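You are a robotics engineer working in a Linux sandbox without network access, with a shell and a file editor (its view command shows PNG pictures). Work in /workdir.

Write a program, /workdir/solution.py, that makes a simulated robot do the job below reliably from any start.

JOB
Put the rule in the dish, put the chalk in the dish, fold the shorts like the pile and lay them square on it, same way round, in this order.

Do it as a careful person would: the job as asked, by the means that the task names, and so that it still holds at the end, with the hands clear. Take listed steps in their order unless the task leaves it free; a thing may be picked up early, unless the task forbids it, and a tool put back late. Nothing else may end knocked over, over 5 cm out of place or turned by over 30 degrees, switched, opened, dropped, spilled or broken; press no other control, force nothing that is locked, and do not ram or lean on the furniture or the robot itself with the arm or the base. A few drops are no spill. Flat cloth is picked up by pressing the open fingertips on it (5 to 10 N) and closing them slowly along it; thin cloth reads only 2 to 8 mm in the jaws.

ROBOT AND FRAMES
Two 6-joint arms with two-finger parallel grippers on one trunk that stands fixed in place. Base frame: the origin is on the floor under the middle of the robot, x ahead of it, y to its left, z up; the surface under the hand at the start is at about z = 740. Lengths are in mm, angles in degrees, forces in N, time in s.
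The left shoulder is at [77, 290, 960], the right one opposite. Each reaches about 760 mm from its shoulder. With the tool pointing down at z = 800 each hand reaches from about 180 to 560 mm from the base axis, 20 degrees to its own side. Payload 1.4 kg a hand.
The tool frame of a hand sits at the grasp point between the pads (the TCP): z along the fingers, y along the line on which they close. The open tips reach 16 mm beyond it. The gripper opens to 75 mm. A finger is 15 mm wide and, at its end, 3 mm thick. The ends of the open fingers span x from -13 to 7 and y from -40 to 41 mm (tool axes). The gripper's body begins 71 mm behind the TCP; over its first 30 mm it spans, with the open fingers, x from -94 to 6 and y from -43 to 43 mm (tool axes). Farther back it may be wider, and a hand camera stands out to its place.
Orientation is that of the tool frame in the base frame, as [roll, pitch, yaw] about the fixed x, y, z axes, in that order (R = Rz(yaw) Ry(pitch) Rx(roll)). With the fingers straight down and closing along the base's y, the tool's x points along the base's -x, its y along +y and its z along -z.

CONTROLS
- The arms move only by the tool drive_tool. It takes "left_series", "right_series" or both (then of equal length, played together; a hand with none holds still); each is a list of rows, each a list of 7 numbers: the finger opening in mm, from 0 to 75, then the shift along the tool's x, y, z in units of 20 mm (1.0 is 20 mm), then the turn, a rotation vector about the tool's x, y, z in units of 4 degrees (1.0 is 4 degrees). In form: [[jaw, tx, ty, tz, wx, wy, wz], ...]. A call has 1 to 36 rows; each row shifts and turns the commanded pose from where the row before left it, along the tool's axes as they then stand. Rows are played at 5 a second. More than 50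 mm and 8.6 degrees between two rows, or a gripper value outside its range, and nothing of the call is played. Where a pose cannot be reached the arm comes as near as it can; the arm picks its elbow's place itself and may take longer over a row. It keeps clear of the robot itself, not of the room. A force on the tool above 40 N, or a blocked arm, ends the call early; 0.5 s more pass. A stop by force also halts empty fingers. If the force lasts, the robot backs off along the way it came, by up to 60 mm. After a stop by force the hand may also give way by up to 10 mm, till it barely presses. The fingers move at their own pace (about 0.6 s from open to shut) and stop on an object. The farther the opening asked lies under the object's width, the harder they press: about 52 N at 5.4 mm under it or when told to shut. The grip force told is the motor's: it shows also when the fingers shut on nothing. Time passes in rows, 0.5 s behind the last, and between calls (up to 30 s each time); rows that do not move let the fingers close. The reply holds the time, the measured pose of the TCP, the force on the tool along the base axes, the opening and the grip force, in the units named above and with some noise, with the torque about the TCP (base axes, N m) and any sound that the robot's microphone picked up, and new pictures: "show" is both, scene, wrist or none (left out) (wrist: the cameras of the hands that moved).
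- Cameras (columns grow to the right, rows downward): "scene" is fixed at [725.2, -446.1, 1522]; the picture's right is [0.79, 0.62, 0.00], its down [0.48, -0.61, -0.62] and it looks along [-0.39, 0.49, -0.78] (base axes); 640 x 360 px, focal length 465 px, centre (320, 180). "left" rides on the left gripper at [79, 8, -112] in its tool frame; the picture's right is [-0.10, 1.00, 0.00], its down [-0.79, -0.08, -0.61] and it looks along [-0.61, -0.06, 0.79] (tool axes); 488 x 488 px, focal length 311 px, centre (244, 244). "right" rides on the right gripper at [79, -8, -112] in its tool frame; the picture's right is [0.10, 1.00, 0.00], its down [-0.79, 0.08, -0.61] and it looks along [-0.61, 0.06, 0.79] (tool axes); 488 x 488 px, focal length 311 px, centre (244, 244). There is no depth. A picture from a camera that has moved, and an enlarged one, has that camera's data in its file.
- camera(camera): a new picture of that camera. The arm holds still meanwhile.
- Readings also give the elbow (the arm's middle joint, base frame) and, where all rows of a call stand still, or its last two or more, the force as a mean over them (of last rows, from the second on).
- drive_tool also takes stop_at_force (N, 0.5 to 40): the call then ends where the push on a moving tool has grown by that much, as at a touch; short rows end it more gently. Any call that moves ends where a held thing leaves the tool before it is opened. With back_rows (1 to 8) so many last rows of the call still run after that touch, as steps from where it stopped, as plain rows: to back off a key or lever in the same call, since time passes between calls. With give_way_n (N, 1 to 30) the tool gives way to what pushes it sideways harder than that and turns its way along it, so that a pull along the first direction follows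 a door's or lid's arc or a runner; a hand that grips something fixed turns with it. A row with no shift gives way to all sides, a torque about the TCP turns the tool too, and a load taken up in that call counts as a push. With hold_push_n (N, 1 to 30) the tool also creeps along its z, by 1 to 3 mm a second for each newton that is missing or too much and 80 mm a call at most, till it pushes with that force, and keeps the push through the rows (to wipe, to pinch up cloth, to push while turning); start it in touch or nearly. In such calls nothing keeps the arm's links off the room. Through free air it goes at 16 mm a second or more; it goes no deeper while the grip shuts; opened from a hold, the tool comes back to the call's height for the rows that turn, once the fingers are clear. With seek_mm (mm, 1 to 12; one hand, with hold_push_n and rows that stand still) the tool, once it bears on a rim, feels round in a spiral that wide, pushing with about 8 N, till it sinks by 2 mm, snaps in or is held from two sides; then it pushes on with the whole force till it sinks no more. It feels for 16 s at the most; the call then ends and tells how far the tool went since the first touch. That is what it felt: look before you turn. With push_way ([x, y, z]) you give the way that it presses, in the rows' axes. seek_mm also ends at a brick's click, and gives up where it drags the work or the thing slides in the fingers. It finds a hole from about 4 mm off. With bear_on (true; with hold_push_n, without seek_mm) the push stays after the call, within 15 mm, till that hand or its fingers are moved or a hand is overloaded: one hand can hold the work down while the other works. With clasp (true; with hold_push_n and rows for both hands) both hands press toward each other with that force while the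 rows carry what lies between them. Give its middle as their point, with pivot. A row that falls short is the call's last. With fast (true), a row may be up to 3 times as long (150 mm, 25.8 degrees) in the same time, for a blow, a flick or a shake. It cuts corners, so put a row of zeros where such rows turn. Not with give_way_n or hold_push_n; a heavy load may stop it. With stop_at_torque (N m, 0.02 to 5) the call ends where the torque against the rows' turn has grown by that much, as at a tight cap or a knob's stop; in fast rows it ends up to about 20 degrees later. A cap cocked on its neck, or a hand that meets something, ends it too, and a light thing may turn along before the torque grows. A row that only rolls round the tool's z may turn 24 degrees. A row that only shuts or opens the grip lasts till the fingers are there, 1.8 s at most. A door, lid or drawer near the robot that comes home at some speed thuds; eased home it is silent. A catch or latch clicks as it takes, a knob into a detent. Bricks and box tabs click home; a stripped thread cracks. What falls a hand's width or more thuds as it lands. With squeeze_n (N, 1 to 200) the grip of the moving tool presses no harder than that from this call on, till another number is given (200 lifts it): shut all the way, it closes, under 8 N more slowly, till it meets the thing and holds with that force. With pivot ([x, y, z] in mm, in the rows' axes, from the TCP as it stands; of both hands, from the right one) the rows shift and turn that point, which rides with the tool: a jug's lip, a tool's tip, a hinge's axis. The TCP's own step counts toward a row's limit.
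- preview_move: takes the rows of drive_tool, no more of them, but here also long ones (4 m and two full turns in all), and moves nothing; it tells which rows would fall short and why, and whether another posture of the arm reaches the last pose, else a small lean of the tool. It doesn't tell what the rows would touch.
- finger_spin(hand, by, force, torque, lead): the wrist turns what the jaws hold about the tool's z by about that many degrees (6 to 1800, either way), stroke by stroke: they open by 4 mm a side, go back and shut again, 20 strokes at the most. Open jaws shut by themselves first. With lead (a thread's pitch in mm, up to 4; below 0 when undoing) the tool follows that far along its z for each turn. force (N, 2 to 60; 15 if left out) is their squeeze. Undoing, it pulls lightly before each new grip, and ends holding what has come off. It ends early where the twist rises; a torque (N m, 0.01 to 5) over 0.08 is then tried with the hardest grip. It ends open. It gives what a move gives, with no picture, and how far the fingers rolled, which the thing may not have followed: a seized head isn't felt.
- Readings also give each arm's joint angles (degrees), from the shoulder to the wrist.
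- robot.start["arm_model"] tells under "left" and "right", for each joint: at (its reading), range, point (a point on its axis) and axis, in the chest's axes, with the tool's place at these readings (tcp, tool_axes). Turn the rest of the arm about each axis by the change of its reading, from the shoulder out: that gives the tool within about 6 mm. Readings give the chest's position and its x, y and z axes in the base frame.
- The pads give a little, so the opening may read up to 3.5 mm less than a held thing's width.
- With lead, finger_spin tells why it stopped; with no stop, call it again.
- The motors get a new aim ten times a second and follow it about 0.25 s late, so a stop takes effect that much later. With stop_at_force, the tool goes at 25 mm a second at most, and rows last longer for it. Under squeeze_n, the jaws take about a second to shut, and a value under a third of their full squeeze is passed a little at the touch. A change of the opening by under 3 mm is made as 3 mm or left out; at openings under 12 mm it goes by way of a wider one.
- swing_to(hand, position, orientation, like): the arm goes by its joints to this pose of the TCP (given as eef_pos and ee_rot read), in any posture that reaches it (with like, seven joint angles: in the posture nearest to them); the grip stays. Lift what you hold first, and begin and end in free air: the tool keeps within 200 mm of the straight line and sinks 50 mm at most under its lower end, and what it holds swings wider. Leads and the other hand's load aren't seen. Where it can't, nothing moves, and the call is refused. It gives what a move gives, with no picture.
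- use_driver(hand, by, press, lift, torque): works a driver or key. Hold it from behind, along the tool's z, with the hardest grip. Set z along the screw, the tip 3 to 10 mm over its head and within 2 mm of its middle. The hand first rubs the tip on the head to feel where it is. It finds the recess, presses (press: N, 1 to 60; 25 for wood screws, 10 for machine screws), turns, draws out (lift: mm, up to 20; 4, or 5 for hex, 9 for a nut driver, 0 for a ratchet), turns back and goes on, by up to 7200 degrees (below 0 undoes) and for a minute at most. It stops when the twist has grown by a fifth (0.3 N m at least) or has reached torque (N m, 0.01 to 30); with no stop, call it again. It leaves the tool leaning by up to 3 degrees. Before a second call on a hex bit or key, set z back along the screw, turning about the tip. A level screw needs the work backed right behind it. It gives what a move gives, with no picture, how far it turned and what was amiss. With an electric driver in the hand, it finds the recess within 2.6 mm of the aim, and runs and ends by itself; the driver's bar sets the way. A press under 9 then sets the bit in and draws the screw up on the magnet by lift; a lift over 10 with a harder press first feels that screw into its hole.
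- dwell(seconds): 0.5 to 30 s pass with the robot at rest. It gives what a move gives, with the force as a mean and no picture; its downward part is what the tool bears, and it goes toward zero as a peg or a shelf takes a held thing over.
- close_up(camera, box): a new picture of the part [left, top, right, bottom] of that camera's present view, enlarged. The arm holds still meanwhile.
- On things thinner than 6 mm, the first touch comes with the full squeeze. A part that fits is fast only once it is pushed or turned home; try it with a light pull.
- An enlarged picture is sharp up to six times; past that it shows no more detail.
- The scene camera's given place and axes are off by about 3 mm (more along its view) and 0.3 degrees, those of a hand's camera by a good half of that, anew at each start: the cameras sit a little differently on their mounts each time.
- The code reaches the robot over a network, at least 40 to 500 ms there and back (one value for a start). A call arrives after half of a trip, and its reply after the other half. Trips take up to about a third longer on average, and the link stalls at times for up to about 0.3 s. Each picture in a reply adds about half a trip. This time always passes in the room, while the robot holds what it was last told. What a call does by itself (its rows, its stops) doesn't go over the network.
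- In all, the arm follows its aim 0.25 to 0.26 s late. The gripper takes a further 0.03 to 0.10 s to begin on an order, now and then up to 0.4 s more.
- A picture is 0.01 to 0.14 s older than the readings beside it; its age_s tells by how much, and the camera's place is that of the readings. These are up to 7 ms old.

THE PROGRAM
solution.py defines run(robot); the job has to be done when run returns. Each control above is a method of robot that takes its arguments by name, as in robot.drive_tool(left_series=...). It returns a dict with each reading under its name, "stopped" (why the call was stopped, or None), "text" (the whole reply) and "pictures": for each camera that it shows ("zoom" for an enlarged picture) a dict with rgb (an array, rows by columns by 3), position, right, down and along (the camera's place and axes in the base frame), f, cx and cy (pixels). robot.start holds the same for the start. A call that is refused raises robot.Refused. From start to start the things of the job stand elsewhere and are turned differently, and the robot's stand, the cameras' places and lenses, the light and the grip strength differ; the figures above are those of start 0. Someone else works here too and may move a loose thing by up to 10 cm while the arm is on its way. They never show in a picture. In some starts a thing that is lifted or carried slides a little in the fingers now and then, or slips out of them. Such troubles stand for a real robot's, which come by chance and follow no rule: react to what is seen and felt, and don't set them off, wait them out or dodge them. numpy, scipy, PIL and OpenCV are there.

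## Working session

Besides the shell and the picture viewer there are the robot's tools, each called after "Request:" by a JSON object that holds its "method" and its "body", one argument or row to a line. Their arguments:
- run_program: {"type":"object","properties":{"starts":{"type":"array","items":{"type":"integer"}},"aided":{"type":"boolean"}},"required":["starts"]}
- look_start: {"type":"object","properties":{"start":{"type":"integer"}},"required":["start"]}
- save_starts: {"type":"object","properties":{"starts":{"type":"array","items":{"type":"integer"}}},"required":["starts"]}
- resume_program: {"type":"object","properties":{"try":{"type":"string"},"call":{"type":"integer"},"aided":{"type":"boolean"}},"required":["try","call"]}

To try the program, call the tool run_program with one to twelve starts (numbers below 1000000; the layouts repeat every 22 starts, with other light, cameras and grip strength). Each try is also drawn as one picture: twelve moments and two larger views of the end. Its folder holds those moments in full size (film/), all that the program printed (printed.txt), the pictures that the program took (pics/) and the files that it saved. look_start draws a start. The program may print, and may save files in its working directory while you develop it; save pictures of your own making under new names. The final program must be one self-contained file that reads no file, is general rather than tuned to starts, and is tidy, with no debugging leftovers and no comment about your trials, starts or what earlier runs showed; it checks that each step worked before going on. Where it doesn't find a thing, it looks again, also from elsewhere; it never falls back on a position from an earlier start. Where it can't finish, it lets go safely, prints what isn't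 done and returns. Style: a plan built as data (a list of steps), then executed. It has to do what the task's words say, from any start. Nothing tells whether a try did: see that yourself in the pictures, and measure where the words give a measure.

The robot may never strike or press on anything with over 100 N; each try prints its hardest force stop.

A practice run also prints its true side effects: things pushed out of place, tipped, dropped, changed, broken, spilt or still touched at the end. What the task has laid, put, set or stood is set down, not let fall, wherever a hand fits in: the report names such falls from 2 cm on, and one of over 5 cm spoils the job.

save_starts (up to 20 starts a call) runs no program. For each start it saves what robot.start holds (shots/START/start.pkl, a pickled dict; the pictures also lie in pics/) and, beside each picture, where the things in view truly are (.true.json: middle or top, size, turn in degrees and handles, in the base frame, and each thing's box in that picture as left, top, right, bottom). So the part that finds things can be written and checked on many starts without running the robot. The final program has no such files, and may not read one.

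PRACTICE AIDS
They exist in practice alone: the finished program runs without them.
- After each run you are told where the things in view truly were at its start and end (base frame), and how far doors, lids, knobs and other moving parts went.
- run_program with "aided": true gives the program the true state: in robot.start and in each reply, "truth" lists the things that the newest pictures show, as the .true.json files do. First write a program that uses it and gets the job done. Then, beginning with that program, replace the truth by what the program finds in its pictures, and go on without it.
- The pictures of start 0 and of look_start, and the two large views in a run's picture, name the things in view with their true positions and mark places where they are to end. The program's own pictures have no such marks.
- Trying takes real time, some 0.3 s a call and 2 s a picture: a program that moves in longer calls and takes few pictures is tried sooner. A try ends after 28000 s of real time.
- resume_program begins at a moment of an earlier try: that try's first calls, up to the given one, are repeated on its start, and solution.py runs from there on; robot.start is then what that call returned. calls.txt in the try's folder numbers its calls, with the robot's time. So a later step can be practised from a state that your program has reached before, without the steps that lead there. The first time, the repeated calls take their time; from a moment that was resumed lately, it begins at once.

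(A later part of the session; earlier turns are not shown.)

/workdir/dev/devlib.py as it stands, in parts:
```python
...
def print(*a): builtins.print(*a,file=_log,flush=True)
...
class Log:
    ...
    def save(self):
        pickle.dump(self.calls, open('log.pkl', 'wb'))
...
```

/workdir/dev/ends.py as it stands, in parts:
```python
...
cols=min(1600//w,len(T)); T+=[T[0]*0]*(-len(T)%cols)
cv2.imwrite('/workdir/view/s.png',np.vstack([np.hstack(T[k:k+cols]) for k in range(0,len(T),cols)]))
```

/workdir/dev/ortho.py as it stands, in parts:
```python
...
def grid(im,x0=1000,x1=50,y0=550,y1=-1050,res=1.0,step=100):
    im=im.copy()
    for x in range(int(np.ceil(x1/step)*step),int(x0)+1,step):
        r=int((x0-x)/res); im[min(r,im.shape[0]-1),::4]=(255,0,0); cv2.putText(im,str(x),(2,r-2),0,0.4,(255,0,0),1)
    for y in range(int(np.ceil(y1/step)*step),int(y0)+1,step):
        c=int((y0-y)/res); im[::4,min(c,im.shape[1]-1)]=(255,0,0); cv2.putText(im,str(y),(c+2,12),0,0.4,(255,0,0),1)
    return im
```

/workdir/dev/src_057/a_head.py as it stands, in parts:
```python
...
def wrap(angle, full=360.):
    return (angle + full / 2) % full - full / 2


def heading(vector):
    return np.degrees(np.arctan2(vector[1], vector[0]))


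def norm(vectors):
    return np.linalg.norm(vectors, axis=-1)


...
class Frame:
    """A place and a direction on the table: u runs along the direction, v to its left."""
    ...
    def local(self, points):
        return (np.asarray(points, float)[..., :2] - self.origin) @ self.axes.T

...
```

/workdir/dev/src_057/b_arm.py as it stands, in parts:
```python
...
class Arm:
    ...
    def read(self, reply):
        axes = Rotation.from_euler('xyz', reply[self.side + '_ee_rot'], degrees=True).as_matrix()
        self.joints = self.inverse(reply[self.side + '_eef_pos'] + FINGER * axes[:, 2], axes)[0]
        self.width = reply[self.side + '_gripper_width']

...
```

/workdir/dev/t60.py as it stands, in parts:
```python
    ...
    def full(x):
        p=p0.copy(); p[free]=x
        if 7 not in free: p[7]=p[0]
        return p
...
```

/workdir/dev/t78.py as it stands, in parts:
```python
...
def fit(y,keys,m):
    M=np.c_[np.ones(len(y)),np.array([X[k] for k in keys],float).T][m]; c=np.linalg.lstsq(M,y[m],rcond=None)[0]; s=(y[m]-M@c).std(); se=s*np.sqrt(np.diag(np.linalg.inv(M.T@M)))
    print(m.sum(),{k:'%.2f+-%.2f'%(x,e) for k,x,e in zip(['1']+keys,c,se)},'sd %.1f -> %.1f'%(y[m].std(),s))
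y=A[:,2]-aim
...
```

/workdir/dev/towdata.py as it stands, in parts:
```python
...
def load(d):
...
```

```bash
cd /workdir && cat dev/off.py; cat > dev/t79.py <<'E'
exec(open('/workdir/dev/off.py').read())
import re,glob
rows=[]
for d in sorted(sum([glob.glob('/workdir/runs/%s_start*'%a) for a in ('054','055','056','057')],[])):
    txt=open(d+'/my.txt').read(); L=pickle.load(open(d+'/log.pkl','rb'))
    a=int(re.search(r'checkpoint locate_folded call (\d+)',txt)[1]); b=int(re.search(r'checkpoint lay_on_pile call (\d+)',txt)[1])
    f=np.array(re.search(r'LAID.* pile F\((.*?)\)',txt)[1].split(),float); f=Frame(f[:2],f[2])
    M=[m for m in re.finditer(r'track (\d+) F\((.*?)\) -> F\((.*?)\) sd \[(.*?)\] z (\S+)',txt) if a-2<=int(m[1])<b]
    for k,m in enumerate(M):
        i=int(m[1]); t=[x for x in L[i][2]['truth']+L[i-1][2]['truth'] if x['name']=='work shorts']
        if not t or 'left' not in L[i-1][2].get('pictures',{}): continue
        P=np.array(t[0]['own_corners']+[t[0]['neck']]); dd=(P[4]-P[2])[:2]; dd/=norm(dd); F=(P[2]+P[3])[:2]/2+196*dd; g=Frame(F,heading(dd)-90)
        cam=L[i-1][2]['pictures']['left']['true_place']; c=g.local(cam); e=g.local(np.array(m[3].split(),float)[:2]); pr=g.local(np.array(m[2].split(),float)[:2])
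        rows.append([int(d.split('/')[-1][:3]),int(d.split('start')[-1]),k-len(M),*f.local(F),g.angle-f.angle,*(-c/(cam[2]-749)),*e,*pr,float(m[5]),P[2,2],P[3,2],P[4,2],g.local(P[3])[0]-g.local(P[2])[0],g.local(P[3])[1]-g.local(P[2])[1]])
A=np.array(rows); np.save('/workdir/dev/t79.npy',A)
for k in (-1,-2,-3,-4,-6):
    B=A[A[:,2]==k]; print(k,len(B),'F',B[:,3:5].mean(0),'ang %.0f'%B[:,5].mean(),'slopes',B[:,6:8].mean(0),B[:,6:8].std(0),'err',B[:,8:10].mean(0),B[:,8:10].std(0),'prior err',B[:,10:12].mean(0),B[:,10:12].std(0),'z',B[:,12:16].mean(0))
    for j,n in ((8,'u'),(9,'v')):
        M=np.c_[np.ones(len(B)),B[:,6],B[:,7],B[:,5],B[:,17]]; c=np.linalg.lstsq(M,B[:,j],rcond=None)[0]; print('    ',n,'1, slope u, slope v, angle, mismatch',c.round(2),'res %.1f'%(B[:,j]-M@c).std())
B=A[A[:,2]==-1]
for r in B[np.argsort(B[:,6])]: print(r.round(1)[[0,1,3,4,5,6,7,8,9,10,11,13,14,15,17]])
E
python3 dev/t79.py
```

```text
import pickle,glob,sys,time,os
exec(''.join(open(f).read() for f in sorted(glob.glob('/workdir/src/*.py'))))
np.set_printoptions(precision=1,suppress=True,linewidth=200)
OUT=gaussian_filter1d(np.load('/workdir/dev/outline.npy').astype(float),1.5,axis=0,mode='wrap')
_t=np.roll(OUT,-3,0)-np.roll(OUT,3,0); _t/=norm(_t)[:,None]; ON=np.c_[_t[:,1],-_t[:,0]]; ON*=np.sign((ON*(OUT-OUT.mean(0))).sum())
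def spheres(arm,q):
    tip,R=arm.forward(q); P=[]
    m=START['arm_model'][arm.side]; pts=np.array(m['point'])[[0,1,3,4,5,6]]+[0,0,960]
    for i in (1,2,3):
        T,t,_=chain(arm.screws[:i+1],(q-arm.home_joints)[:i+1]); P.append(T@pts[i]+t)
    w=tip+R@arm.wrist; p=tip-16*R[:,2]
    seg=lambda a,b,n:a+(b-a)*np.linspace(0,1,n)[:,None]
    T=lambda x:p+np.array(x,float)@R.T
    parts=[(seg(P[0],P[1],7),60),(seg(P[1],P[2],7),55),(seg(P[2],w,3),70),(T([[-44,0,-130]]),55),(T([[-66,0,-90],[-22,0,-90]]),48),(T([[82,0,-120]]),35),(T([[35,0,-125]]),20),(T([[0,0,0],[-10,0,-40]]),22)]
    return np.vstack([a for a,_ in parts]),np.concatenate([[r]*len(a) for a,r in parts])
def gap(arms,ql,qr):
    (a,ra),(b,rb)=spheres(arms['left'],ql),spheres(arms['right'],qr)
    return (norm(a[:,None]-b[None])-ra[:,None]-rb[None]).min()
START=pickle.load(open('/workdir/shots/0/start.pkl','rb'))
def camera_of(side,tip,R):
    s=1 if side=='left' else -1
    pos=tip+R@np.array([79,8*s,-128.]); ax=R@np.array([[-.1*s,1,0],[-.79,-.08*s,-.61],[-.61,-.06*s,.79]]).T
    return pos,ax
def visible(side,tip,R,P):
    pos,ax=camera_of(side,tip,R); c=(P-pos)@ax; uv=244+311*c[:,:2]/np.maximum(c[:,2:],1)
    ok=(c[:,2]>10)&(uv[:,0]>8)&(uv[:,0]<480)&(uv[:,1]>8)&((uv[:,1]<195)|((abs(uv[:,0]-244)<60)&(uv[:,1]<335))|((abs(uv[:,0]-244)>100)&(uv[:,1]<195+(abs(uv[:,0]-244)-100)*1.1)))
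    return ok,pos
-1 48 F [ 59.7 128.7] ang 7 slopes [ 1.1 -1.5] [0.5 0.4] err [  6.2 -16.7] [7.7 7.9] prior err [  7.7 -18.9] [7.  9.2] z [748.6 742.9 761.5 752.9]
     u 1, slope u, slope v, angle, mismatch [-1.7  6.3  1.1  0.4 -0.1] res 7.2
     v 1, slope u, slope v, angle, mismatch [ -0.4 -11.7   1.2  -0.2   0. ] res 5.7
-2 48 F [ 55.3 183.4] ang 19 slopes [ 0.6 -1.3] [0.4 0.4] err [  3.2 -11. ] [5.3 4.6] prior err [  2.5 -11.4] [6.  6.9] z [749.  743.7 763.5 754.5]
     u 1, slope u, slope v, angle, mismatch [-2.4 -2.4 -3.3  0.1 -0.1] res 5.0
     v 1, slope u, slope v, angle, mismatch [-9.7 -4.  -0.5  0.  -0.1] res 4.2
-3 48 F [ 38.2 237.8] ang 30 slopes [ 0.4 -1.1] [0.3 0.4] err [ 0.5 -7.4] [6.1 4.5] prior err [ 0.2 -0.4] [8.2 6.8] z [750.1 744.1 765.3 754.2]
     u 1, slope u, slope v, angle, mismatch [  3.  -12.1   1.3   0.1  -0. ] res 4.2
     v 1, slope u, slope v, angle, mismatch [-12.   -1.1  -4.8  -0.   -0. ] res 4.2
-4 48 F [ 22.2 293.8] ang 37 slopes [ 0.3 -0.9] [0.3 0.4] err [ 1.8 -6.2] [5.6 4.6] prior err [6.9 0.5] [8.9 8.6] z [749.9 744.  765.6 754.1]
     u 1, slope u, slope v, angle, mismatch [ 5.3 -6.2  5.2  0.1 -0. ] res 3.8
     v 1, slope u, slope v, angle, mismatch [-10.1   4.4  -5.   -0.1  -0. ] res 2.9
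-6 48 F [ 12.5 420.5] ang 40 slopes [ 0.2 -0.6] [0.1 0.2] err [ 2.4 -5.9] [5.8 4. ] prior err [ 8.7 -0.5] [11.9 11.8] z [750.2 744.1 765.9 754. ]
     u 1, slope u, slope v, angle, mismatch [ 20.5 -14.8  21.6  -0.1  -0. ] res 3.5
     v 1, slope u, slope v, angle, mismatch [-19.3  15.5  -9.4   0.1  -0. ] res 2.8
[ 57.  206.   25.8 148.8  19.    0.3  -1.5   6.4 -13.4   5.5 -16.1 745.  759.  742.   25.1]
[ 54.   43.   63.2 155.7  12.8   0.4  -1.    4.3  -6.5  -1.1  -5.1 743.  762.  751.    7.6]
[ 54.   21.   65.1 132.3   9.8   0.5  -1.    3.3  -4.1   0.   -3.8 742.  758.  756.   -5.3]
[ 55.   61.   61.8 143.5  12.    0.6  -0.9   8.8 -13.6  12.9 -23.7 743.  762.  759.  -14.2]
[ 56.   50.   58.7 161.3  15.2   0.6  -1.4   0.2 -13.5   0.2 -12.5 744.  771.  757.    5.8]
[ 56.   48.   42.1 165.9  21.5   0.6  -1.8  13.8 -20.    3.  -16.9 743.  764.  758.   -9.1]
[ 57.  211.   50.  129.    8.9   0.6  -1.4   0.  -15.1   4.6 -12.5 743.  758.  744.   14.7]
[ 54.   39.   53.5 145.6   9.8   0.7  -0.9   2.6 -11.2   8.3 -17.3 742.  755.  758.  -27.7]
[ 57.  203.   65.5 116.7   5.7   0.7  -1.8   6.1 -20.1   8.9 -20.5 742.  769.  755.   -1.3]
[ 56.    9.   71.9 132.    7.6   0.7  -1.8  -1.9 -16.5  -2.4 -17.  743.  763.  756.   -5.1]
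[ 57.  218.   46.8 128.    9.1   0.8  -1.7  -4.9 -16.9  -1.7 -20.8 742.  764.  758.  -16.9]
[ 56.   43.   60.7 118.5   5.3   0.8  -1.8   1.7  -1.4  -0.2  -1.7 743.  762.  745.   10.5]
[ 57.  216.   43.5 116.6   9.4   0.9  -0.7   0.2 -12.6   3.4 -11.6 742.  758.  755.   -3.9]
[ 55.   40.   60.4 133.4   7.9   0.9  -0.7   9.7 -16.8  14.1 -18.7 745.  758.  746.   23. ]
[ 54.   19.   65.4 135.4   8.1   0.9  -1.9   9.8 -12.3  10.5 -13.  742.  757.  757.  -12.3]
[ 56.   63.   55.9 120.8   6.2   0.9  -1.7   1.8 -12.1   6.2  -9.9 743.  762.  745.   11.6]
[ 55.   62.   69.2 131.    6.1   0.9  -0.7   8.2 -12.5   7.9 -12.  743.  757.  749.   18. ]
[ 57.  212.   70.  160.2  12.6   0.9  -1.8  20.1  -5.7  10.3  -7.6 744.  766.  750.    8.5]
[ 56.    7.   54.  119.    7.4   0.9  -1.9   6.5 -15.7   6.9 -20.7 742.  763.  751.    4.4]
[ 57.  199.   34.2 113.5  10.5   0.9  -1.7  -2.3 -11.1   3.8  -7.3 744.  764.  743.   17.1]
[ 54.    2.   56.9 121.3   2.    0.9  -1.8  10.9 -18.6  11.4 -23.2 743.  764.  758.   -6.2]
[ 57.  217.   57.6 114.9   4.8   0.9  -1.7   3.4 -11.8   8.2 -12.  742.  758.  757.  -15.6]
[ 55.   54.   84.  114.4  -0.5   0.9  -1.8   1.3 -14.8   1.7 -13.4 742.  765.  759.  -10. ]
[ 54.    8.   53.1 131.7   7.2   1.   -1.8  13.4 -21.   13.2 -20.9 746.  763.  744.   23.9]
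[ 57.  209.   72.9 122.    4.9   1.   -1.8   3.9 -15.    7.3 -14.2 742.  753.  760.  -18.8]
[ 54.   40.   60.  110.    1.9   1.   -0.6   4.6 -15.3  10.  -16.  743.  764.  751.    3.6]
[ 56.   58.   58.5 133.6   7.9   1.   -1.6  10.3  -0.2  14.2 -10.3 741.  754.  756.  -14.1]
[ 55.   45.   63.2 123.9   7.5   1.   -1.6  11.8 -17.4  11.5 -23.  742.  758.  757.  -15.8]
[ 55.   52.   69.9 129.9   3.1   1.   -1.7  10.9 -24.   12.8 -25.7 745.  758.  746.   15.3]
[ 57.  205.   81.8 122.7   1.5   1.1  -1.7  -5.4  -9.6  -5.7 -11.1 742.  761.  751.   -0.2]
[ 55.   47.   80.6 124.7   2.9   1.1  -1.8  -4.  -10.8   3.3 -10.3 742.  753.  757.  -21.4]
[ 57.  202.   66.7 139.4   7.1   1.1  -1.7  10.7 -19.8   7.2 -19.2 743.  761.  753.    4. ]
[ 56.   17.   44.1 126.8  10.6   1.2  -1.7  -4.5 -19.6  -2.9 -17.3 742.  761.  756.  -10.6]
[ 54.   20.   55.2 117.8  -0.2   1.2  -1.7   1.1 -23.5  13.1 -28.7 746.  767.  745.   15.9]
[ 56.   60.   43.7 115.6   4.7   1.2  -1.5  11.4 -14.2  15.3 -21.  743.  771.  756.   -3.1]
[ 56.   55.   82.1 116.2  -1.7   1.2  -1.7  -0.9 -17.8   8.4 -17.3 744.  763.  745.   14.8]
[ 55.   48.   59.1 109.3   0.8   1.2  -1.4  27.2 -22.9  28.6 -34.  742.  752.  759.  -26.7]
[ 55.   50.   73.6 125.5   3.5   1.2  -1.6  11.1 -16.9   7.8 -17.9 744.  767.  749.   13. ]
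[ 55.   57.   72.1 119.    4.    1.4  -1.1  -2.2  -9.5   4.8 -19.5 744.  764.  748.    4.2]
[ 54.   17.   56.3 118.    5.2   1.5  -1.7  -5.3 -24.1  -1.7 -25.9 742.  763.  755.  -10.2]
[ 54.    9.   73.9 126.9   2.8   1.5  -1.7  -0.4 -16.1   3.7 -18.9 743.  761.  749.    6. ]
[ 55.   34.   50.  137.2   6.2   1.9  -1.5  18.3 -40.4  21.  -46.8 742.  761.  757.  -13.4]
[ 56.   56.   53.8 140.8  10.    2.   -1.8  10.9 -23.    8.6 -25.5 742.  756.  757.  -16.3]
[ 56.   12.   47.2 131.2   6.3   2.   -1.6  25.6 -31.5  22.3 -35.2 742.  752.  756.  -18.6]
[ 55.   56.   61.3 123.1   2.    2.1  -1.6  16.6 -36.2  18.  -37.5 742.  768.  758.   -5.9]
[ 54.   34.   51.6 143.4   8.4   2.2  -1.8   6.8 -31.2   8.  -36.5 742.  762.  759.   -6.6]
[ 54.   12.   47.3 128.9   2.9   2.3  -1.6  16.5 -25.   16.  -32.  742.  768.  756.   -8.5]
[ 57.  210.   71.6 102.7  -1.4   2.3  -1.6   1.  -21.1   2.3 -24.5 744.  770.  752.    2.9]
```

```bash
cd /workdir && cat > dev/t80.py <<'E'
exec(open('/workdir/dev/off.py').read())
import re,glob
def fold(t,f):
    P=f.local(np.array(t['own_corners']+[t['neck']])); d=P[4]-P[2]; d/=norm(d); return (P[2]+P[3])/2+196*d, heading(d)-90
out=[]
for d in sorted(sum([glob.glob('/workdir/runs/%s_start*'%a) for a in ('054','055','056','057')],[])):
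    txt=open(d+'/my.txt').read(); L=pickle.load(open(d+'/log.pkl','rb'))
    a=int(re.search(r'checkpoint fold_across call (\d+)',txt)[1]); b=int(re.search(r'checkpoint lay_on_pile call (\d+)',txt)[1])
    f=np.array(re.search(r'LAID.* pile F\((.*?)\)',txt)[1].split(),float); f=Frame(f[:2],f[2])
    watches=[int(m) for m in re.findall(r'track (\d+) ',txt) if a<int(m)<b]
    S=[]
    for i in range(a,b):
        n,kw,r=L[i]
        if 'true_tips' not in r or not ('right_series' in kw or i==a) or r['right_gripper_width']>20: continue
        t=[x for x in r.get('truth',[]) if x['name']=='work shorts']
        if not t: continue
        tip,aim=r['true_tips']['right']; F,w=fold(t[0],f); P=f.local(np.array(t[0]['own_corners']))
        S.append([i,*f.local(tip),tip[2]-740,*f.local(aim),*F,w,i<watches[-1],*P[1],norm(tip[:2]-[77,-290])])
    t=[x for k in range(b,len(L)) for x in L[k][2].get('truth',[]) if x['name']=='work shorts'][0]
    out.append(dict(name=d.split('/')[-1],S=np.array(S),F=fold(t,f)[0],pile=f.origin,ang=f.angle))
pickle.dump(out,open('/workdir/dev/t80.pkl','wb'))
E
python3 dev/t80.py; cat > dev/t81.py <<'E'
exec(open('/workdir/dev/off.py').read())
R=pickle.load(open('/workdir/dev/t80.pkl','rb')); lat=lambda p:(p[0]-p[1])/2**.5
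def sim(S,k0,p):
    th=heading(S[k0,1:3]-S[k0,6:8])
    for k in range(k0,len(S)-1):
        d=S[k+1,1:3]-S[k,1:3]; n=max(int(norm(d)/5),1)
        for j in range(n):
            sw=np.radians(heading(d)-th-p[1]); th+=np.degrees(norm(d)/n*np.sin(sw)/(1+.8*np.sin(sw)**2)/p[0])
        th+=np.diff(np.interp([-S[k,2],-S[k+1,2]],[65,145],[0,-6.2]))[0]
    return th
for back in (0,1,2,3):
    def res(p): return np.array([np.radians(wrap(sim(r['S'],int(r['S'][:,9].sum())-1-back,p)+p[2]-heading(r['S'][-1,1:3]-r['S'][-1,6:8])))*347 for r in R])
    e=res([195,8,0]); f=least_squares(res,[195,8,0],x_scale=[20,2,1]); print(back,'model as is: mean %.1f sd %.1f'%(e.mean(),e.std()),'fit',f.x,'sd %.1f'%f.fun.std())
    if back==0: e0=e
for r,e in sorted(zip(R,e0),key=lambda x:x[1]):
    S=r['S']; k=int(S[:,9].sum())-1; print('%-13s e %4.0f R %d final lat %4.0f (held %4.0f) tiplat %4.0f len %d'%(r['name'],e,S[-1,12],lat(r['F']),lat(S[-1,6:8]),lat(S[-1,1:3]),norm(S[-1,1:3]-S[-1,6:8])),'tips',S[k:,1:3].round().astype(int).tolist(),'lag',(S[k+1:,4:6]-S[k+1:,1:3]).round().astype(int).tolist())
E
python3 dev/t81.py
```

```text
0 model as is: mean -10.6 sd 11.6 fit [192.   16.7   5.7] sd 11.3
1 model as is: mean -9.0 sd 12.7 fit [173.6  20.3   9. ] sd 12.5
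2 model as is: mean -9.8 sd 14.1 fit [188.3  18.3   7.7] sd 13.9
3 model as is: mean -10.0 sd 14.6 fit [182.7  25.3  13.2] sd 13.8
055_start56   e  -31 R 618 final lat  -44 (held  -44) tiplat   -2 len 360 tips [[-169, -151], [-213, -187], [-231, -216], [-251, -239], [-252, -241], [-256, -255], [-258, -255]] lag [[-6, -4], [-7, -4], [-10, -15], [-9, -13], [-4, 0], [-2, 1]]
056_start58   e  -30 R 655 final lat  -28 (held  -28) tiplat   -6 len 335 tips [[-129, -137], [-181, -172], [-212, -200], [-243, -227], [-244, -227], [-245, -236]] lag [[-2, -4], [-4, -2], [-4, -7], [-4, -7], [-2, 2]]
056_start48   e  -30 R 618 final lat  -41 (held  -41) tiplat   -4 len 340 tips [[-93, -138], [-152, -165], [-202, -190], [-244, -239], [-245, -239], [-246, -240]] lag [[-2, -4], [-2, -7], [-3, -1], [-3, -1], [-2, 0]]
056_start56   e  -26 R 613 final lat  -40 (held  -40) tiplat   -6 len 351 tips [[-143, -143], [-197, -173], [-222, -207], [-245, -243], [-248, -243], [-252, -245], [-254, -246]] lag [[-2, -6], [-4, -3], [-11, -4], [-8, -4], [-4, -2], [-2, -1]]
054_start8    e  -25 R 619 final lat  -36 (held  -36) tiplat    2 len 353 tips [[-150, -150], [-204, -184], [-227, -219], [-253, -257], [-253, -256], [-255, -258]] lag [[-2, -3], [-4, -2], [-4, -3], [-4, -3], [-2, -2]]
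054_start34   e  -24 R 612 final lat  -47 (held  -47) tiplat   -7 len 355 tips [[-158, -140], [-209, -171], [-232, -205], [-255, -235], [-256, -237], [-262, -251]] lag [[-3, -10], [-5, -6], [-9, -17], [-8, -14], [-3, 0]]
055_start48   e  -24 R 624 final lat  -33 (held  -34) tiplat   -1 len 347 tips [[-171, -142], [-211, -192], [-230, -220], [-250, -252], [-250, -251], [-253, -251], [-253, -252]] lag [[-5, -2], [-3, -1], [-4, 0], [-4, -1], [-1, -1], [-1, -1]]
055_start34   e  -23 R 611 final lat  -45 (held  -45) tiplat   -9 len 352 tips [[-167, -138], [-211, -175], [-230, -208], [-254, -235], [-255, -237], [-258, -253], [-263, -251]] lag [[-2, -9], [-5, -7], [-9, -17], [-8, -15], [-4, 1], [0, -1]]
055_start50   e  -22 R 586 final lat  -19 (held  -20) tiplat    5 len 358 tips [[-143, -156], [-199, -186], [-224, -220], [-253, -262], [-253, -262], [-254, -262], [-254, -261]] lag [[-3, -4], [-4, -3], [-2, 1], [-2, 1], [-1, 1], [-1, 0]]
054_start17   e  -22 R 612 final lat  -31 (held  -30) tiplat  -10 len 350 tips [[-160, -159], [-207, -191], [-228, -198], [-249, -241], [-250, -241], [-256, -242], [-258, -244]] lag [[-9, -4], [-8, -17], [-11, -3], [-10, -4], [-5, -2], [-2, -1]]
057_start206  e  -21 R 629 final lat  -29 (held  -29) tiplat   13 len 357 tips [[-117, -170], [-169, -203], [-204, -229], [-242, -255], [-242, -255], [-245, -264]] lag [[-3, -8], [-5, -5], [-5, -9], [-5, -9], [-2, 0]]
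057_start199  e  -20 R 609 final lat  -18 (held  -17) tiplat    5 len 358 tips [[-157, -186], [-207, -224], [-259, -266], [-259, -266], [-260, -268]] lag [[-1, -4], [-2, -2], [-2, -2], [-1, 0]]
056_start60   e  -20 R 623 final lat  -26 (held  -26) tiplat    4 len 349 tips [[-166, -164], [-204, -210], [-250, -250], [-250, -250], [-251, -257]] lag [[-4, -2], [-3, -6], [-3, -6], [-2, 1]]
055_start54   e  -19 R 686 final lat  -18 (held  -18) tiplat   -3 len 343 tips [[-152, -134], [-203, -166], [-222, -201], [-245, -234], [-246, -236], [-251, -247]] lag [[-4, -4], [-7, -3], [-8, -10], [-8, -8], [-3, 3]]
055_start45   e  -18 R 593 final lat  -22 (held  -22) tiplat   -3 len 345 tips [[-142, -146], [-197, -177], [-219, -209], [-244, -245], [-244, -244], [-247, -244], [-247, -243]] lag [[-3, -4], [-3, -1], [-4, 0], [-3, 0], [-1, -1], [-1, -1]]
055_start52   e  -17 R 621 final lat  -20 (held  -20) tiplat    3 len 352 tips [[-147, -144], [-201, -180], [-224, -215], [-253, -249], [-254, -249], [-254, -258]] lag [[-1, -5], [-3, -5], [-2, -10], [-2, -9], [-2, 0]]
057_start212  e  -17 R 674 final lat  -11 (held  -11) tiplat   13 len 337 tips [[-100, -126], [-157, -164], [-199, -197], [-234, -244], [-234, -244], [-234, -252]] lag [[-1, 0], [-1, -8], [-3, -8], [-3, -8], [-3, 0]]
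054_start19   e  -17 R 639 final lat  -24 (held  -24) tiplat   -4 len 343 tips [[-128, -143], [-184, -164], [-216, -200], [-244, -249], [-244, -249], [-250, -245], [-253, -247]] lag [[-6, -6], [-7, -1], [-10, 1], [-9, 1], [-4, -3], [-1, -1]]
055_start40   e  -16 R 491 final lat  -17 (held  -17) tiplat    8 len 357 tips [[-136, -159], [-191, -189], [-217, -222], [-247, -264], [-247, -264], [-251, -263], [-252, -264]] lag [[-4, -6], [-6, -4], [-7, -1], [-7, -1], [-3, -2], [-1, -1]]
054_start43   e  -16 R 660 final lat  -24 (held  -24) tiplat   -1 len 348 tips [[-104, -142], [-171, -160], [-214, -197], [-250, -240], [-250, -242], [-251, -250]] lag [[2, -5], [-1, -5], [-3, -9], [-3, -8], [-1, 1]]
054_start12   e  -16 R 617 final lat  -40 (held  -39) tiplat   -2 len 351 tips [[-171, -141], [-211, -189], [-228, -217], [-241, -249], [-245, -248], [-250, -250], [-253, -250]] lag [[-6, -3], [-6, -2], [-14, -3], [-10, -3], [-4, -2], [-1, -1]]
056_start12   e  -14 R 617 final lat  -34 (held  -34) tiplat   -3 len 346 tips [[-157, -142], [-200, -181], [-220, -209], [-237, -245], [-240, -245], [-247, -244], [-249, -245]] lag [[-7, -5], [-7, -3], [-13, -1], [-10, -2], [-3, -3], [-1, -1]]
057_start211  e  -13 R 614 final lat  -14 (held  -14) tiplat   11 len 359 tips [[-148, -164], [-197, -202], [-221, -233], [-246, -264], [-246, -265], [-249, -268], [-253, -268]] lag [[-5, -6], [-6, -1], [-8, -3], [-7, -3], [-4, 0], [-1, 1]]
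054_start21   e  -13 R 651 final lat  -14 (held  -14) tiplat   -9 len 344 tips [[-126, -147], [-185, -173], [-222, -197], [-252, -233], [-252, -235], [-254, -242]] lag [[-3, 2], [-3, -6], [-5, -8], [-4, -7], [-2, 1]]
056_start9    e  -11 R 633 final lat  -11 (held  -10) tiplat   -6 len 352 tips [[-137, -148], [-190, -172], [-219, -204], [-248, -239], [-248, -240], [-254, -249], [-257, -248]] lag [[-9, -7], [-10, -1], [-10, -8], [-10, -7], [-5, 2], [-1, 2]]
057_start216  e   -9 R 483 final lat   -6 (held   -6) tiplat    0 len 350 tips [[-147, -175], [-200, -207], [-225, -226], [-252, -252], [-252, -252], [-254, -253], [-255, -255]] lag [[-1, -8], [-2, -6], [-3, -4], [-3, -4], [-1, -3], [0, -1]]
055_start57   e   -8 R 592 final lat   -7 (held   -7) tiplat   -9 len 357 tips [[-158, -148], [-206, -187], [-229, -215], [-256, -251], [-257, -250], [-260, -250], [-261, -249]] lag [[-6, -4], [-7, -1], [-6, 2], [-6, 1], [-3, 1], [-1, -1]]
056_start17   e   -7 R 606 final lat  -20 (held  -20) tiplat  -17 len 348 tips [[-149, -162], [-201, -191], [-227, -199], [-250, -238], [-254, -237], [-259, -237], [-263, -239]] lag [[-6, -8], [-6, -16], [-14, -2], [-10, -3], [-4, -2], [-1, -1]]
054_start9    e   -5 R 635 final lat   -8 (held   -9) tiplat   -8 len 358 tips [[-157, -141], [-206, -177], [-230, -213], [-256, -247], [-256, -248], [-261, -256], [-264, -253]] lag [[-8, -1], [-9, 0], [-9, -7], [-9, -6], [-4, 2], [-1, -1]]
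056_start7    e   -5 R 684 final lat  -11 (held  -11) tiplat   -0 len 344 tips [[-145, -159], [-193, -187], [-211, -205], [-236, -242], [-237, -243], [-241, -249], [-245, -245]] lag [[-7, -9], [-9, -10], [-8, -4], [-8, -4], [-4, 3], [0, -2]]
057_start210  e   -4 R 630 final lat   -2 (held   -2) tiplat   10 len 351 tips [[-168, -155], [-207, -205], [-226, -231], [-239, -259], [-242, -260], [-248, -264], [-251, -265]] lag [[-6, -3], [-6, -2], [-13, -7], [-10, -6], [-4, -2], [-1, -1]]
055_start62   e   -4 R 484 final lat   -5 (held   -5) tiplat    2 len 352 tips [[-135, -150], [-194, -180], [-220, -214], [-250, -256], [-250, -255], [-251, -255], [-252, -255]] lag [[0, -6], [-2, -4], [-2, 0], [-1, -1], [-1, -2], [0, -2]]
057_start218  e   -4 R 636 final lat  -14 (held  -13) tiplat   -5 len 340 tips [[-146, -149], [-192, -187], [-216, -201], [-245, -228], [-245, -229], [-248, -242]] lag [[-4, -10], [-4, -13], [-5, -13], [-4, -11], [-1, 1]]
057_start203  e   -3 R 697 final lat   -1 (held   -1) tiplat   -4 len 334 tips [[-138, -147], [-190, -175], [-212, -198], [-241, -233], [-241, -233], [-246, -241]] lag [[-4, -10], [-6, -10], [-7, -7], [-7, -7], [-2, 1]]
054_start40   e   -3 R 484 final lat   -8 (held   -8) tiplat    2 len 356 tips [[-169, -158], [-213, -201], [-230, -226], [-250, -260], [-250, -260], [-255, -260], [-257, -260]] lag [[-5, -5], [-7, -4], [-8, -1], [-8, -1], [-2, -1], [0, -1]]
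054_start2    e   -3 R 645 final lat  -13 (held  -13) tiplat    7 len 345 tips [[-157, -147], [-200, -191], [-218, -210], [-239, -242], [-239, -243], [-242, -251]] lag [[-5, -5], [-4, -10], [-5, -9], [-5, -7], [-2, 1]]
056_start50   e   -2 R 576 final lat   -4 (held   -4) tiplat   -1 len 343 tips [[-100, -136], [-157, -161], [-203, -194], [-246, -247], [-246, -247], [-247, -247], [-247, -246]] lag [[-2, -8], [-3, -6], [-3, 1], [-2, 1], [-2, 1], [-1, 0]]
055_start61   e   -2 R 620 final lat    1 (held    0) tiplat    3 len 342 tips [[-116, -143], [-168, -171], [-200, -203], [-237, -236], [-238, -237], [-243, -247]] lag [[-3, -9], [-10, -3], [-10, -10], [-8, -9], [-3, 1]]
057_start217  e   -1 R 638 final lat   -1 (held   -1) tiplat   -2 len 343 tips [[-148, -155], [-196, -189], [-219, -208], [-242, -243], [-243, -243], [-248, -245]] lag [[-6, -8], [-6, -8], [-10, -2], [-9, -2], [-4, 0]]
057_start202  e    0 R 629 final lat   -3 (held   -3) tiplat    5 len 349 tips [[-134, -143], [-185, -172], [-212, -208], [-244, -253], [-244, -252], [-248, -255]] lag [[-4, -6], [-6, -5], [-6, -3], [-5, -4], [-2, -2]]
056_start63   e    1 R 645 final lat    3 (held    3) tiplat   -1 len 352 tips [[-145, -166], [-194, -194], [-219, -219], [-247, -256], [-248, -256], [-253, -256], [-256, -255]] lag [[-6, -10], [-7, -4], [-10, 0], [-9, 0], [-4, 0], [0, -1]]
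056_start43   e    2 R 663 final lat    8 (held    8) tiplat    3 len 347 tips [[-139, -161], [-193, -191], [-220, -216], [-248, -244], [-248, -245], [-248, -252]] lag [[0, -9], [0, -7], [-2, -7], [-3, -6], [-3, 1]]
057_start209  e    3 R 662 final lat    5 (held    5) tiplat   -5 len 347 tips [[-142, -141], [-193, -169], [-218, -194], [-239, -236], [-239, -236], [-255, -248]] lag [[-8, -6], [-10, -9], [-17, -9], [-17, -9], [-1, 4]]
056_start55   e    4 R 676 final lat    8 (held    9) tiplat    1 len 358 tips [[-162, -138], [-203, -180], [-227, -217], [-244, -249], [-246, -252], [-262, -267], [-263, -264]] lag [[-8, -7], [-8, -2], [-18, -13], [-16, -11], [0, 5], [1, 2]]
055_start47   e    7 R 660 final lat   10 (held    9) tiplat   -8 len 340 tips [[-143, -127], [-191, -162], [-222, -189], [-250, -235], [-250, -236], [-256, -245]] lag [[-8, -2], [-8, -9], [-9, -9], [-9, -7], [-3, 1]]
054_start20   e    7 R 647 final lat   -8 (held   -7) tiplat   -3 len 355 tips [[-178, -146], [-211, -190], [-231, -211], [-254, -250], [-255, -250], [-263, -258]] lag [[-5, -10], [-6, -13], [-10, -8], [-9, -8], [-1, 0]]
057_start205  e   14 R 684 final lat   18 (held   18) tiplat   -2 len 348 tips [[-142, -137], [-196, -169], [-219, -204], [-248, -243], [-249, -243], [-251, -248]] lag [[-4, -6], [-8, -4], [-7, -5], [-6, -5], [-4, 0]]
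054_start39   e   18 R 613 final lat    6 (held    6) tiplat   -8 len 338 tips [[-139, -131], [-181, -169], [-213, -187], [-224, -200], [-241, -242], [-244, -241], [-251, -243], [-254, -243]] lag [[-4, -9], [-8, -17], [-10, -17], [-15, -4], [-12, -4], [-5, -3], [-2, -2]]
```

```bash
cd /workdir && cat > dev/t82.py <<'E'
exec(open('/workdir/dev/off.py').read())
R=pickle.load(open('/workdir/dev/t80.pkl','rb')); lat=lambda p:(p[0]-p[1])/2**.5
X={}
for r in R:
    S=r['S']; th=wrap(np.array([heading(s[1:3]-s[6:8]) for s in S])+136); v=-np.minimum.accumulate(S[:,2])+np.arange(len(S))*1e-3
    for k in (-100,0,50,100,150,200):
        for n,a in (('th',th),('u',S[:,1]),('w',S[:,8]),('z',S[:,3]),('len',norm(S[:,1:3]-S[:,6:8])),('Fu',S[:,6])): X.setdefault(n+str(k),[]).append(np.interp(k,v,a))
    for n,a in dict(y=lat(r['F']),thend=th[-1],tipu=S[-1,1],tipv=S[-1,2],sw=th.max(),R=S[-1,12],ang=r['ang'],th0=th[0],th_0=th[0],v0=S[0,2],u_0=S[0,1],run=int(r['name'][:3])>=56,warp=np.interp(150,v,S[:,8]-th),warp0=(S[:,8]-th)[0]).items(): X.setdefault(n,[]).append(a)
def fit(y,keys,show=True):
    A=np.c_[np.ones(len(y)),np.array([X[k] for k in keys],float).T]; c=np.linalg.lstsq(A,y,rcond=None)[0]; s=(y-A@c).std()*(len(y)/(len(y)-len(c)))**.5
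    if show: print({k:round(float(x),2) for k,x in zip(['1']+keys,c)},'sd %.1f -> %.1f'%(y.std(),s))
    return s
y=np.array(X['y']); keys=[k for k in X if k not in ('y','thend')]
for allowed in (keys,[k for k in keys if '200' not in k],[k for k in keys if '200' not in k and '150' not in k]):
  ch=[]
  for _ in range(5):
    ch.append(min((k for k in allowed if k not in ch),key=lambda k:fit(y,ch+[k],False))); fit(y,ch)
  print()
import matplotlib; matplotlib.use('Agg'); import matplotlib.pyplot as plt
fig,ax=plt.subplots(1,3,figsize=(16,8))
for r in R:
    S=r['S']; c=plt.cm.jet((lat(r['F'])+45)/65); th=wrap(np.array([heading(s[1:3]-s[6:8]) for s in S])+136)
    ax[0].plot(S[:,1],S[:,2],c=c,lw=.8); ax[0].plot(S[:,6],S[:,7],c=c,lw=.8); ax[1].plot(th,S[:,2],c=c,lw=.8); ax[2].plot(S[:,8]-th,S[:,2],c=c,lw=.8)
ax[0].plot([0,-278,-278,0,0],[0,0,-317,-317,0],'k'); ax[0].set_aspect(1); [a.grid() for a in ax]; plt.tight_layout(); plt.savefig('/workdir/view/s.png',dpi=90)
E
python3 dev/t82.py
```

```text
Traceback (most recent call last):
  File "/workdir/dev/t82.py", line 17, in <module>
    ch.append(min((k for k in allowed if k not in ch),key=lambda k:fit(y,ch+[k],False))); fit(y,ch)
              ~~~^^^^^^^^^^^^^^^^^^^^^^^^^^^^^^^^^^^^^^^^^^^^^^^^^^^^^^^^^^^^^^^^^^^^^^
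  File "/workdir/dev/t82.py", line 17, in <lambda>
    ch.append(min((k for k in allowed if k not in ch),key=lambda k:fit(y,ch+[k],False))); fit(y,ch)
                                                                   ~~~^^^^^^^^^^^^^^^^
  File "/workdir/dev/t82.py", line 10, in fit
    A=np.c_[np.ones(len(y)),np.array([X[k] for k in keys],float).T]; c=np.linalg.lstsq(A,y,rcond=None)[0]; s=(y-A@c).std()*(len(y)/(len(y)-len(c)))**.5
      ~~~~~^^^^^^^^^^^^^^^^^^^^^^^^^^^^^^^^^^^^^^^^^^^^^^^^^^^^^^^^
ValueError: all the input array dimensions except for the concatenation axis must match exactly, but along dimension 0, the array at index 0 has size 48 and the array at index 1 has size 96
```

View /workdir/view/s.png

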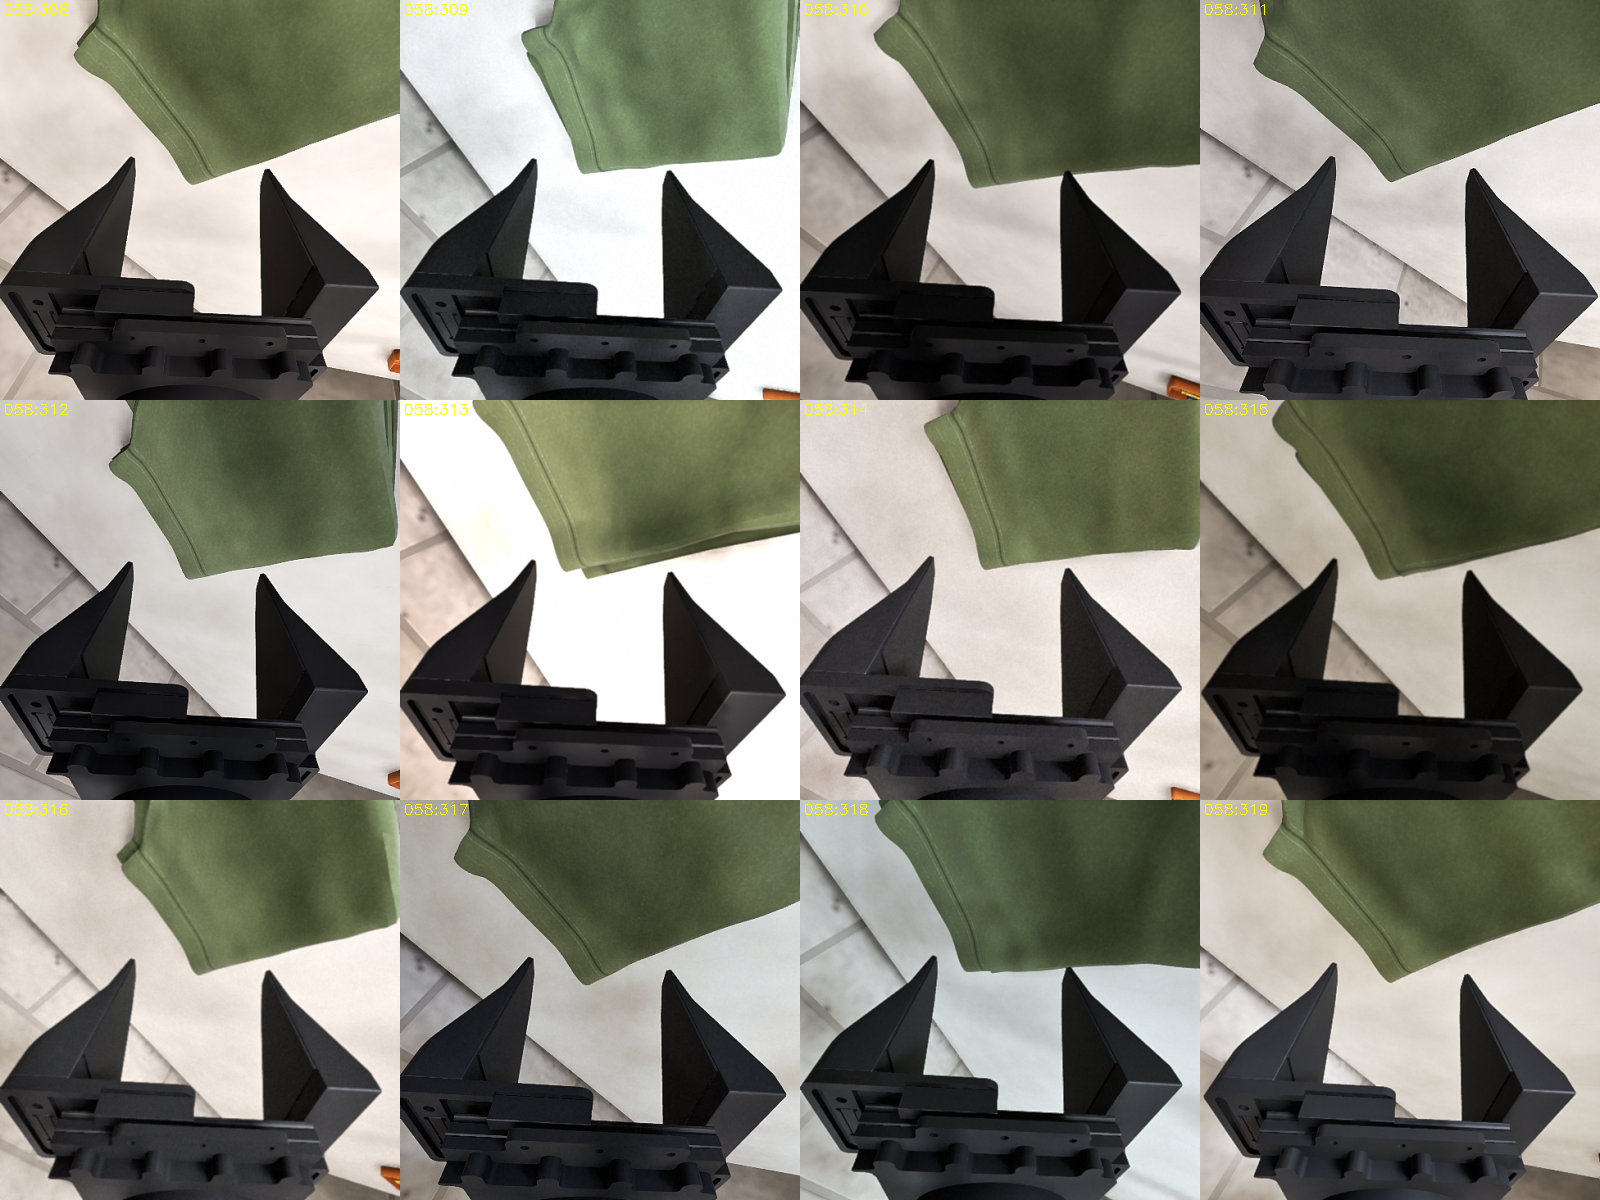

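```bash
cd /workdir && sed -i "s/th0=th\[0\],th_0/th_0/" dev/t82.py && python3 dev/t82.py
```

```text
{'1': -39.01, 'Fu200': 1.17} sd 16.1 -> 7.2
{'1': -17.49, 'Fu200': 1.19, 'th100': -0.85} sd 16.1 -> 4.8
{'1': 54.6, 'Fu200': 1.25, 'th100': -0.72, 'tipv': 0.3} sd 16.1 -> 4.3
{'1': 87.59, 'Fu200': 1.25, 'th100': -0.92, 'tipv': 0.32, 'R': -0.04} sd 16.1 -> 4.1
{'1': 44.7, 'Fu200': 1.21, 'th100': -1.14, 'tipv': 0.29, 'R': -0.06, 'z0': 0.63} sd 16.1 -> 3.8

{'1': 25.02, 'sw': -0.87} sd 16.1 -> 12.6
{'1': -10.27, 'sw': -0.73, 'Fu150': 0.51} sd 16.1 -> 11.3
{'1': -21.25, 'sw': -0.71, 'Fu150': 0.6, 'run': 10.8} sd 16.1 -> 9.9
{'1': 44.08, 'sw': -0.85, 'Fu150': 0.67, 'run': 13.56, 'R': -0.1} sd 16.1 -> 8.9
{'1': 102.01, 'sw': -0.84, 'Fu150': 0.61, 'run': 13.39, 'R': -0.16, 'w100': -0.72} sd 16.1 -> 8.5

{'1': 25.02, 'sw': -0.87} sd 16.1 -> 12.6
{'1': 20.99, 'sw': -0.88, 'run': 8.44} sd 16.1 -> 12.0
{'1': 55.97, 'sw': -1.34, 'run': 13.66, 'u50': 0.51} sd 16.1 -> 11.1
{'1': 104.98, 'sw': -1.53, 'run': 15.85, 'u50': 0.94, 'w100': -1.11} sd 16.1 -> 9.9
{'1': 177.4, 'sw': -1.5, 'run': 16.12, 'u50': 0.78, 'w100': -1.52, 'R': -0.11} sd 16.1 -> 9.4
Traceback (most recent call last):
  File "/workdir/dev/t82.py", line 19, in <module>
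    import matplotlib; matplotlib.use('Agg'); import matplotlib.pyplot as plt
    ^^^^^^^^^^^^^^^^^
ModuleNotFoundError: No module named 'matplotlib'
```

```bash
cd /workdir && cat > dev/t83.py <<'E'
exec(open('/workdir/dev/off.py').read())
R=pickle.load(open('/workdir/dev/t80.pkl','rb')); lat=lambda p:(p[...,0]-p[...,1])/2**.5
im=np.full((1100,1500,3),255,np.uint8)
def P(p): return np.c_[480+1.5*p[:,0],640-1.5*p[:,1]].astype(np.int32)
def Q(p): return np.c_[1000+9*p[:,0],640-1.5*p[:,1]].astype(np.int32)
for k in range(-300,400,50):
    cv2.polylines(im,[P(np.array([[-300,k],[250,k]]))],0,(225,)*3); cv2.polylines(im,[P(np.array([[k,-320],[k,420]]))],0,(225,)*3); cv2.polylines(im,[Q(np.array([[-10,k],[55,k]]))],0,(225,)*3)
for k in range(-10,60,10): cv2.polylines(im,[Q(np.array([[k,-320],[k,420]]))],0,(225,)*3 if k else (0,0,0))
cv2.polylines(im,[P(np.array([[0,0],[-278,0],[-278,-317],[-75,-317],[-75,-230],[0,-195]]))],1,(0,0,0),2)
for r in R:
    S=r['S']; c=cv2.applyColorMap(np.uint8([[np.clip((lat(r['F'])+45)/65,0,1)*255]]),cv2.COLORMAP_JET)[0,0].tolist(); th=wrap(np.array([heading(s[1:3]-s[6:8]) for s in S])+136)
    for p in (P(S[:,1:3]),P(S[:,6:8]),Q(np.c_[th,S[:,2]])): cv2.polylines(im,[p],0,c,1,cv2.LINE_AA)
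cv2.imwrite('/workdir/view/s.png',im)
E
python3 dev/t83.py
```

```text
(no output)
```

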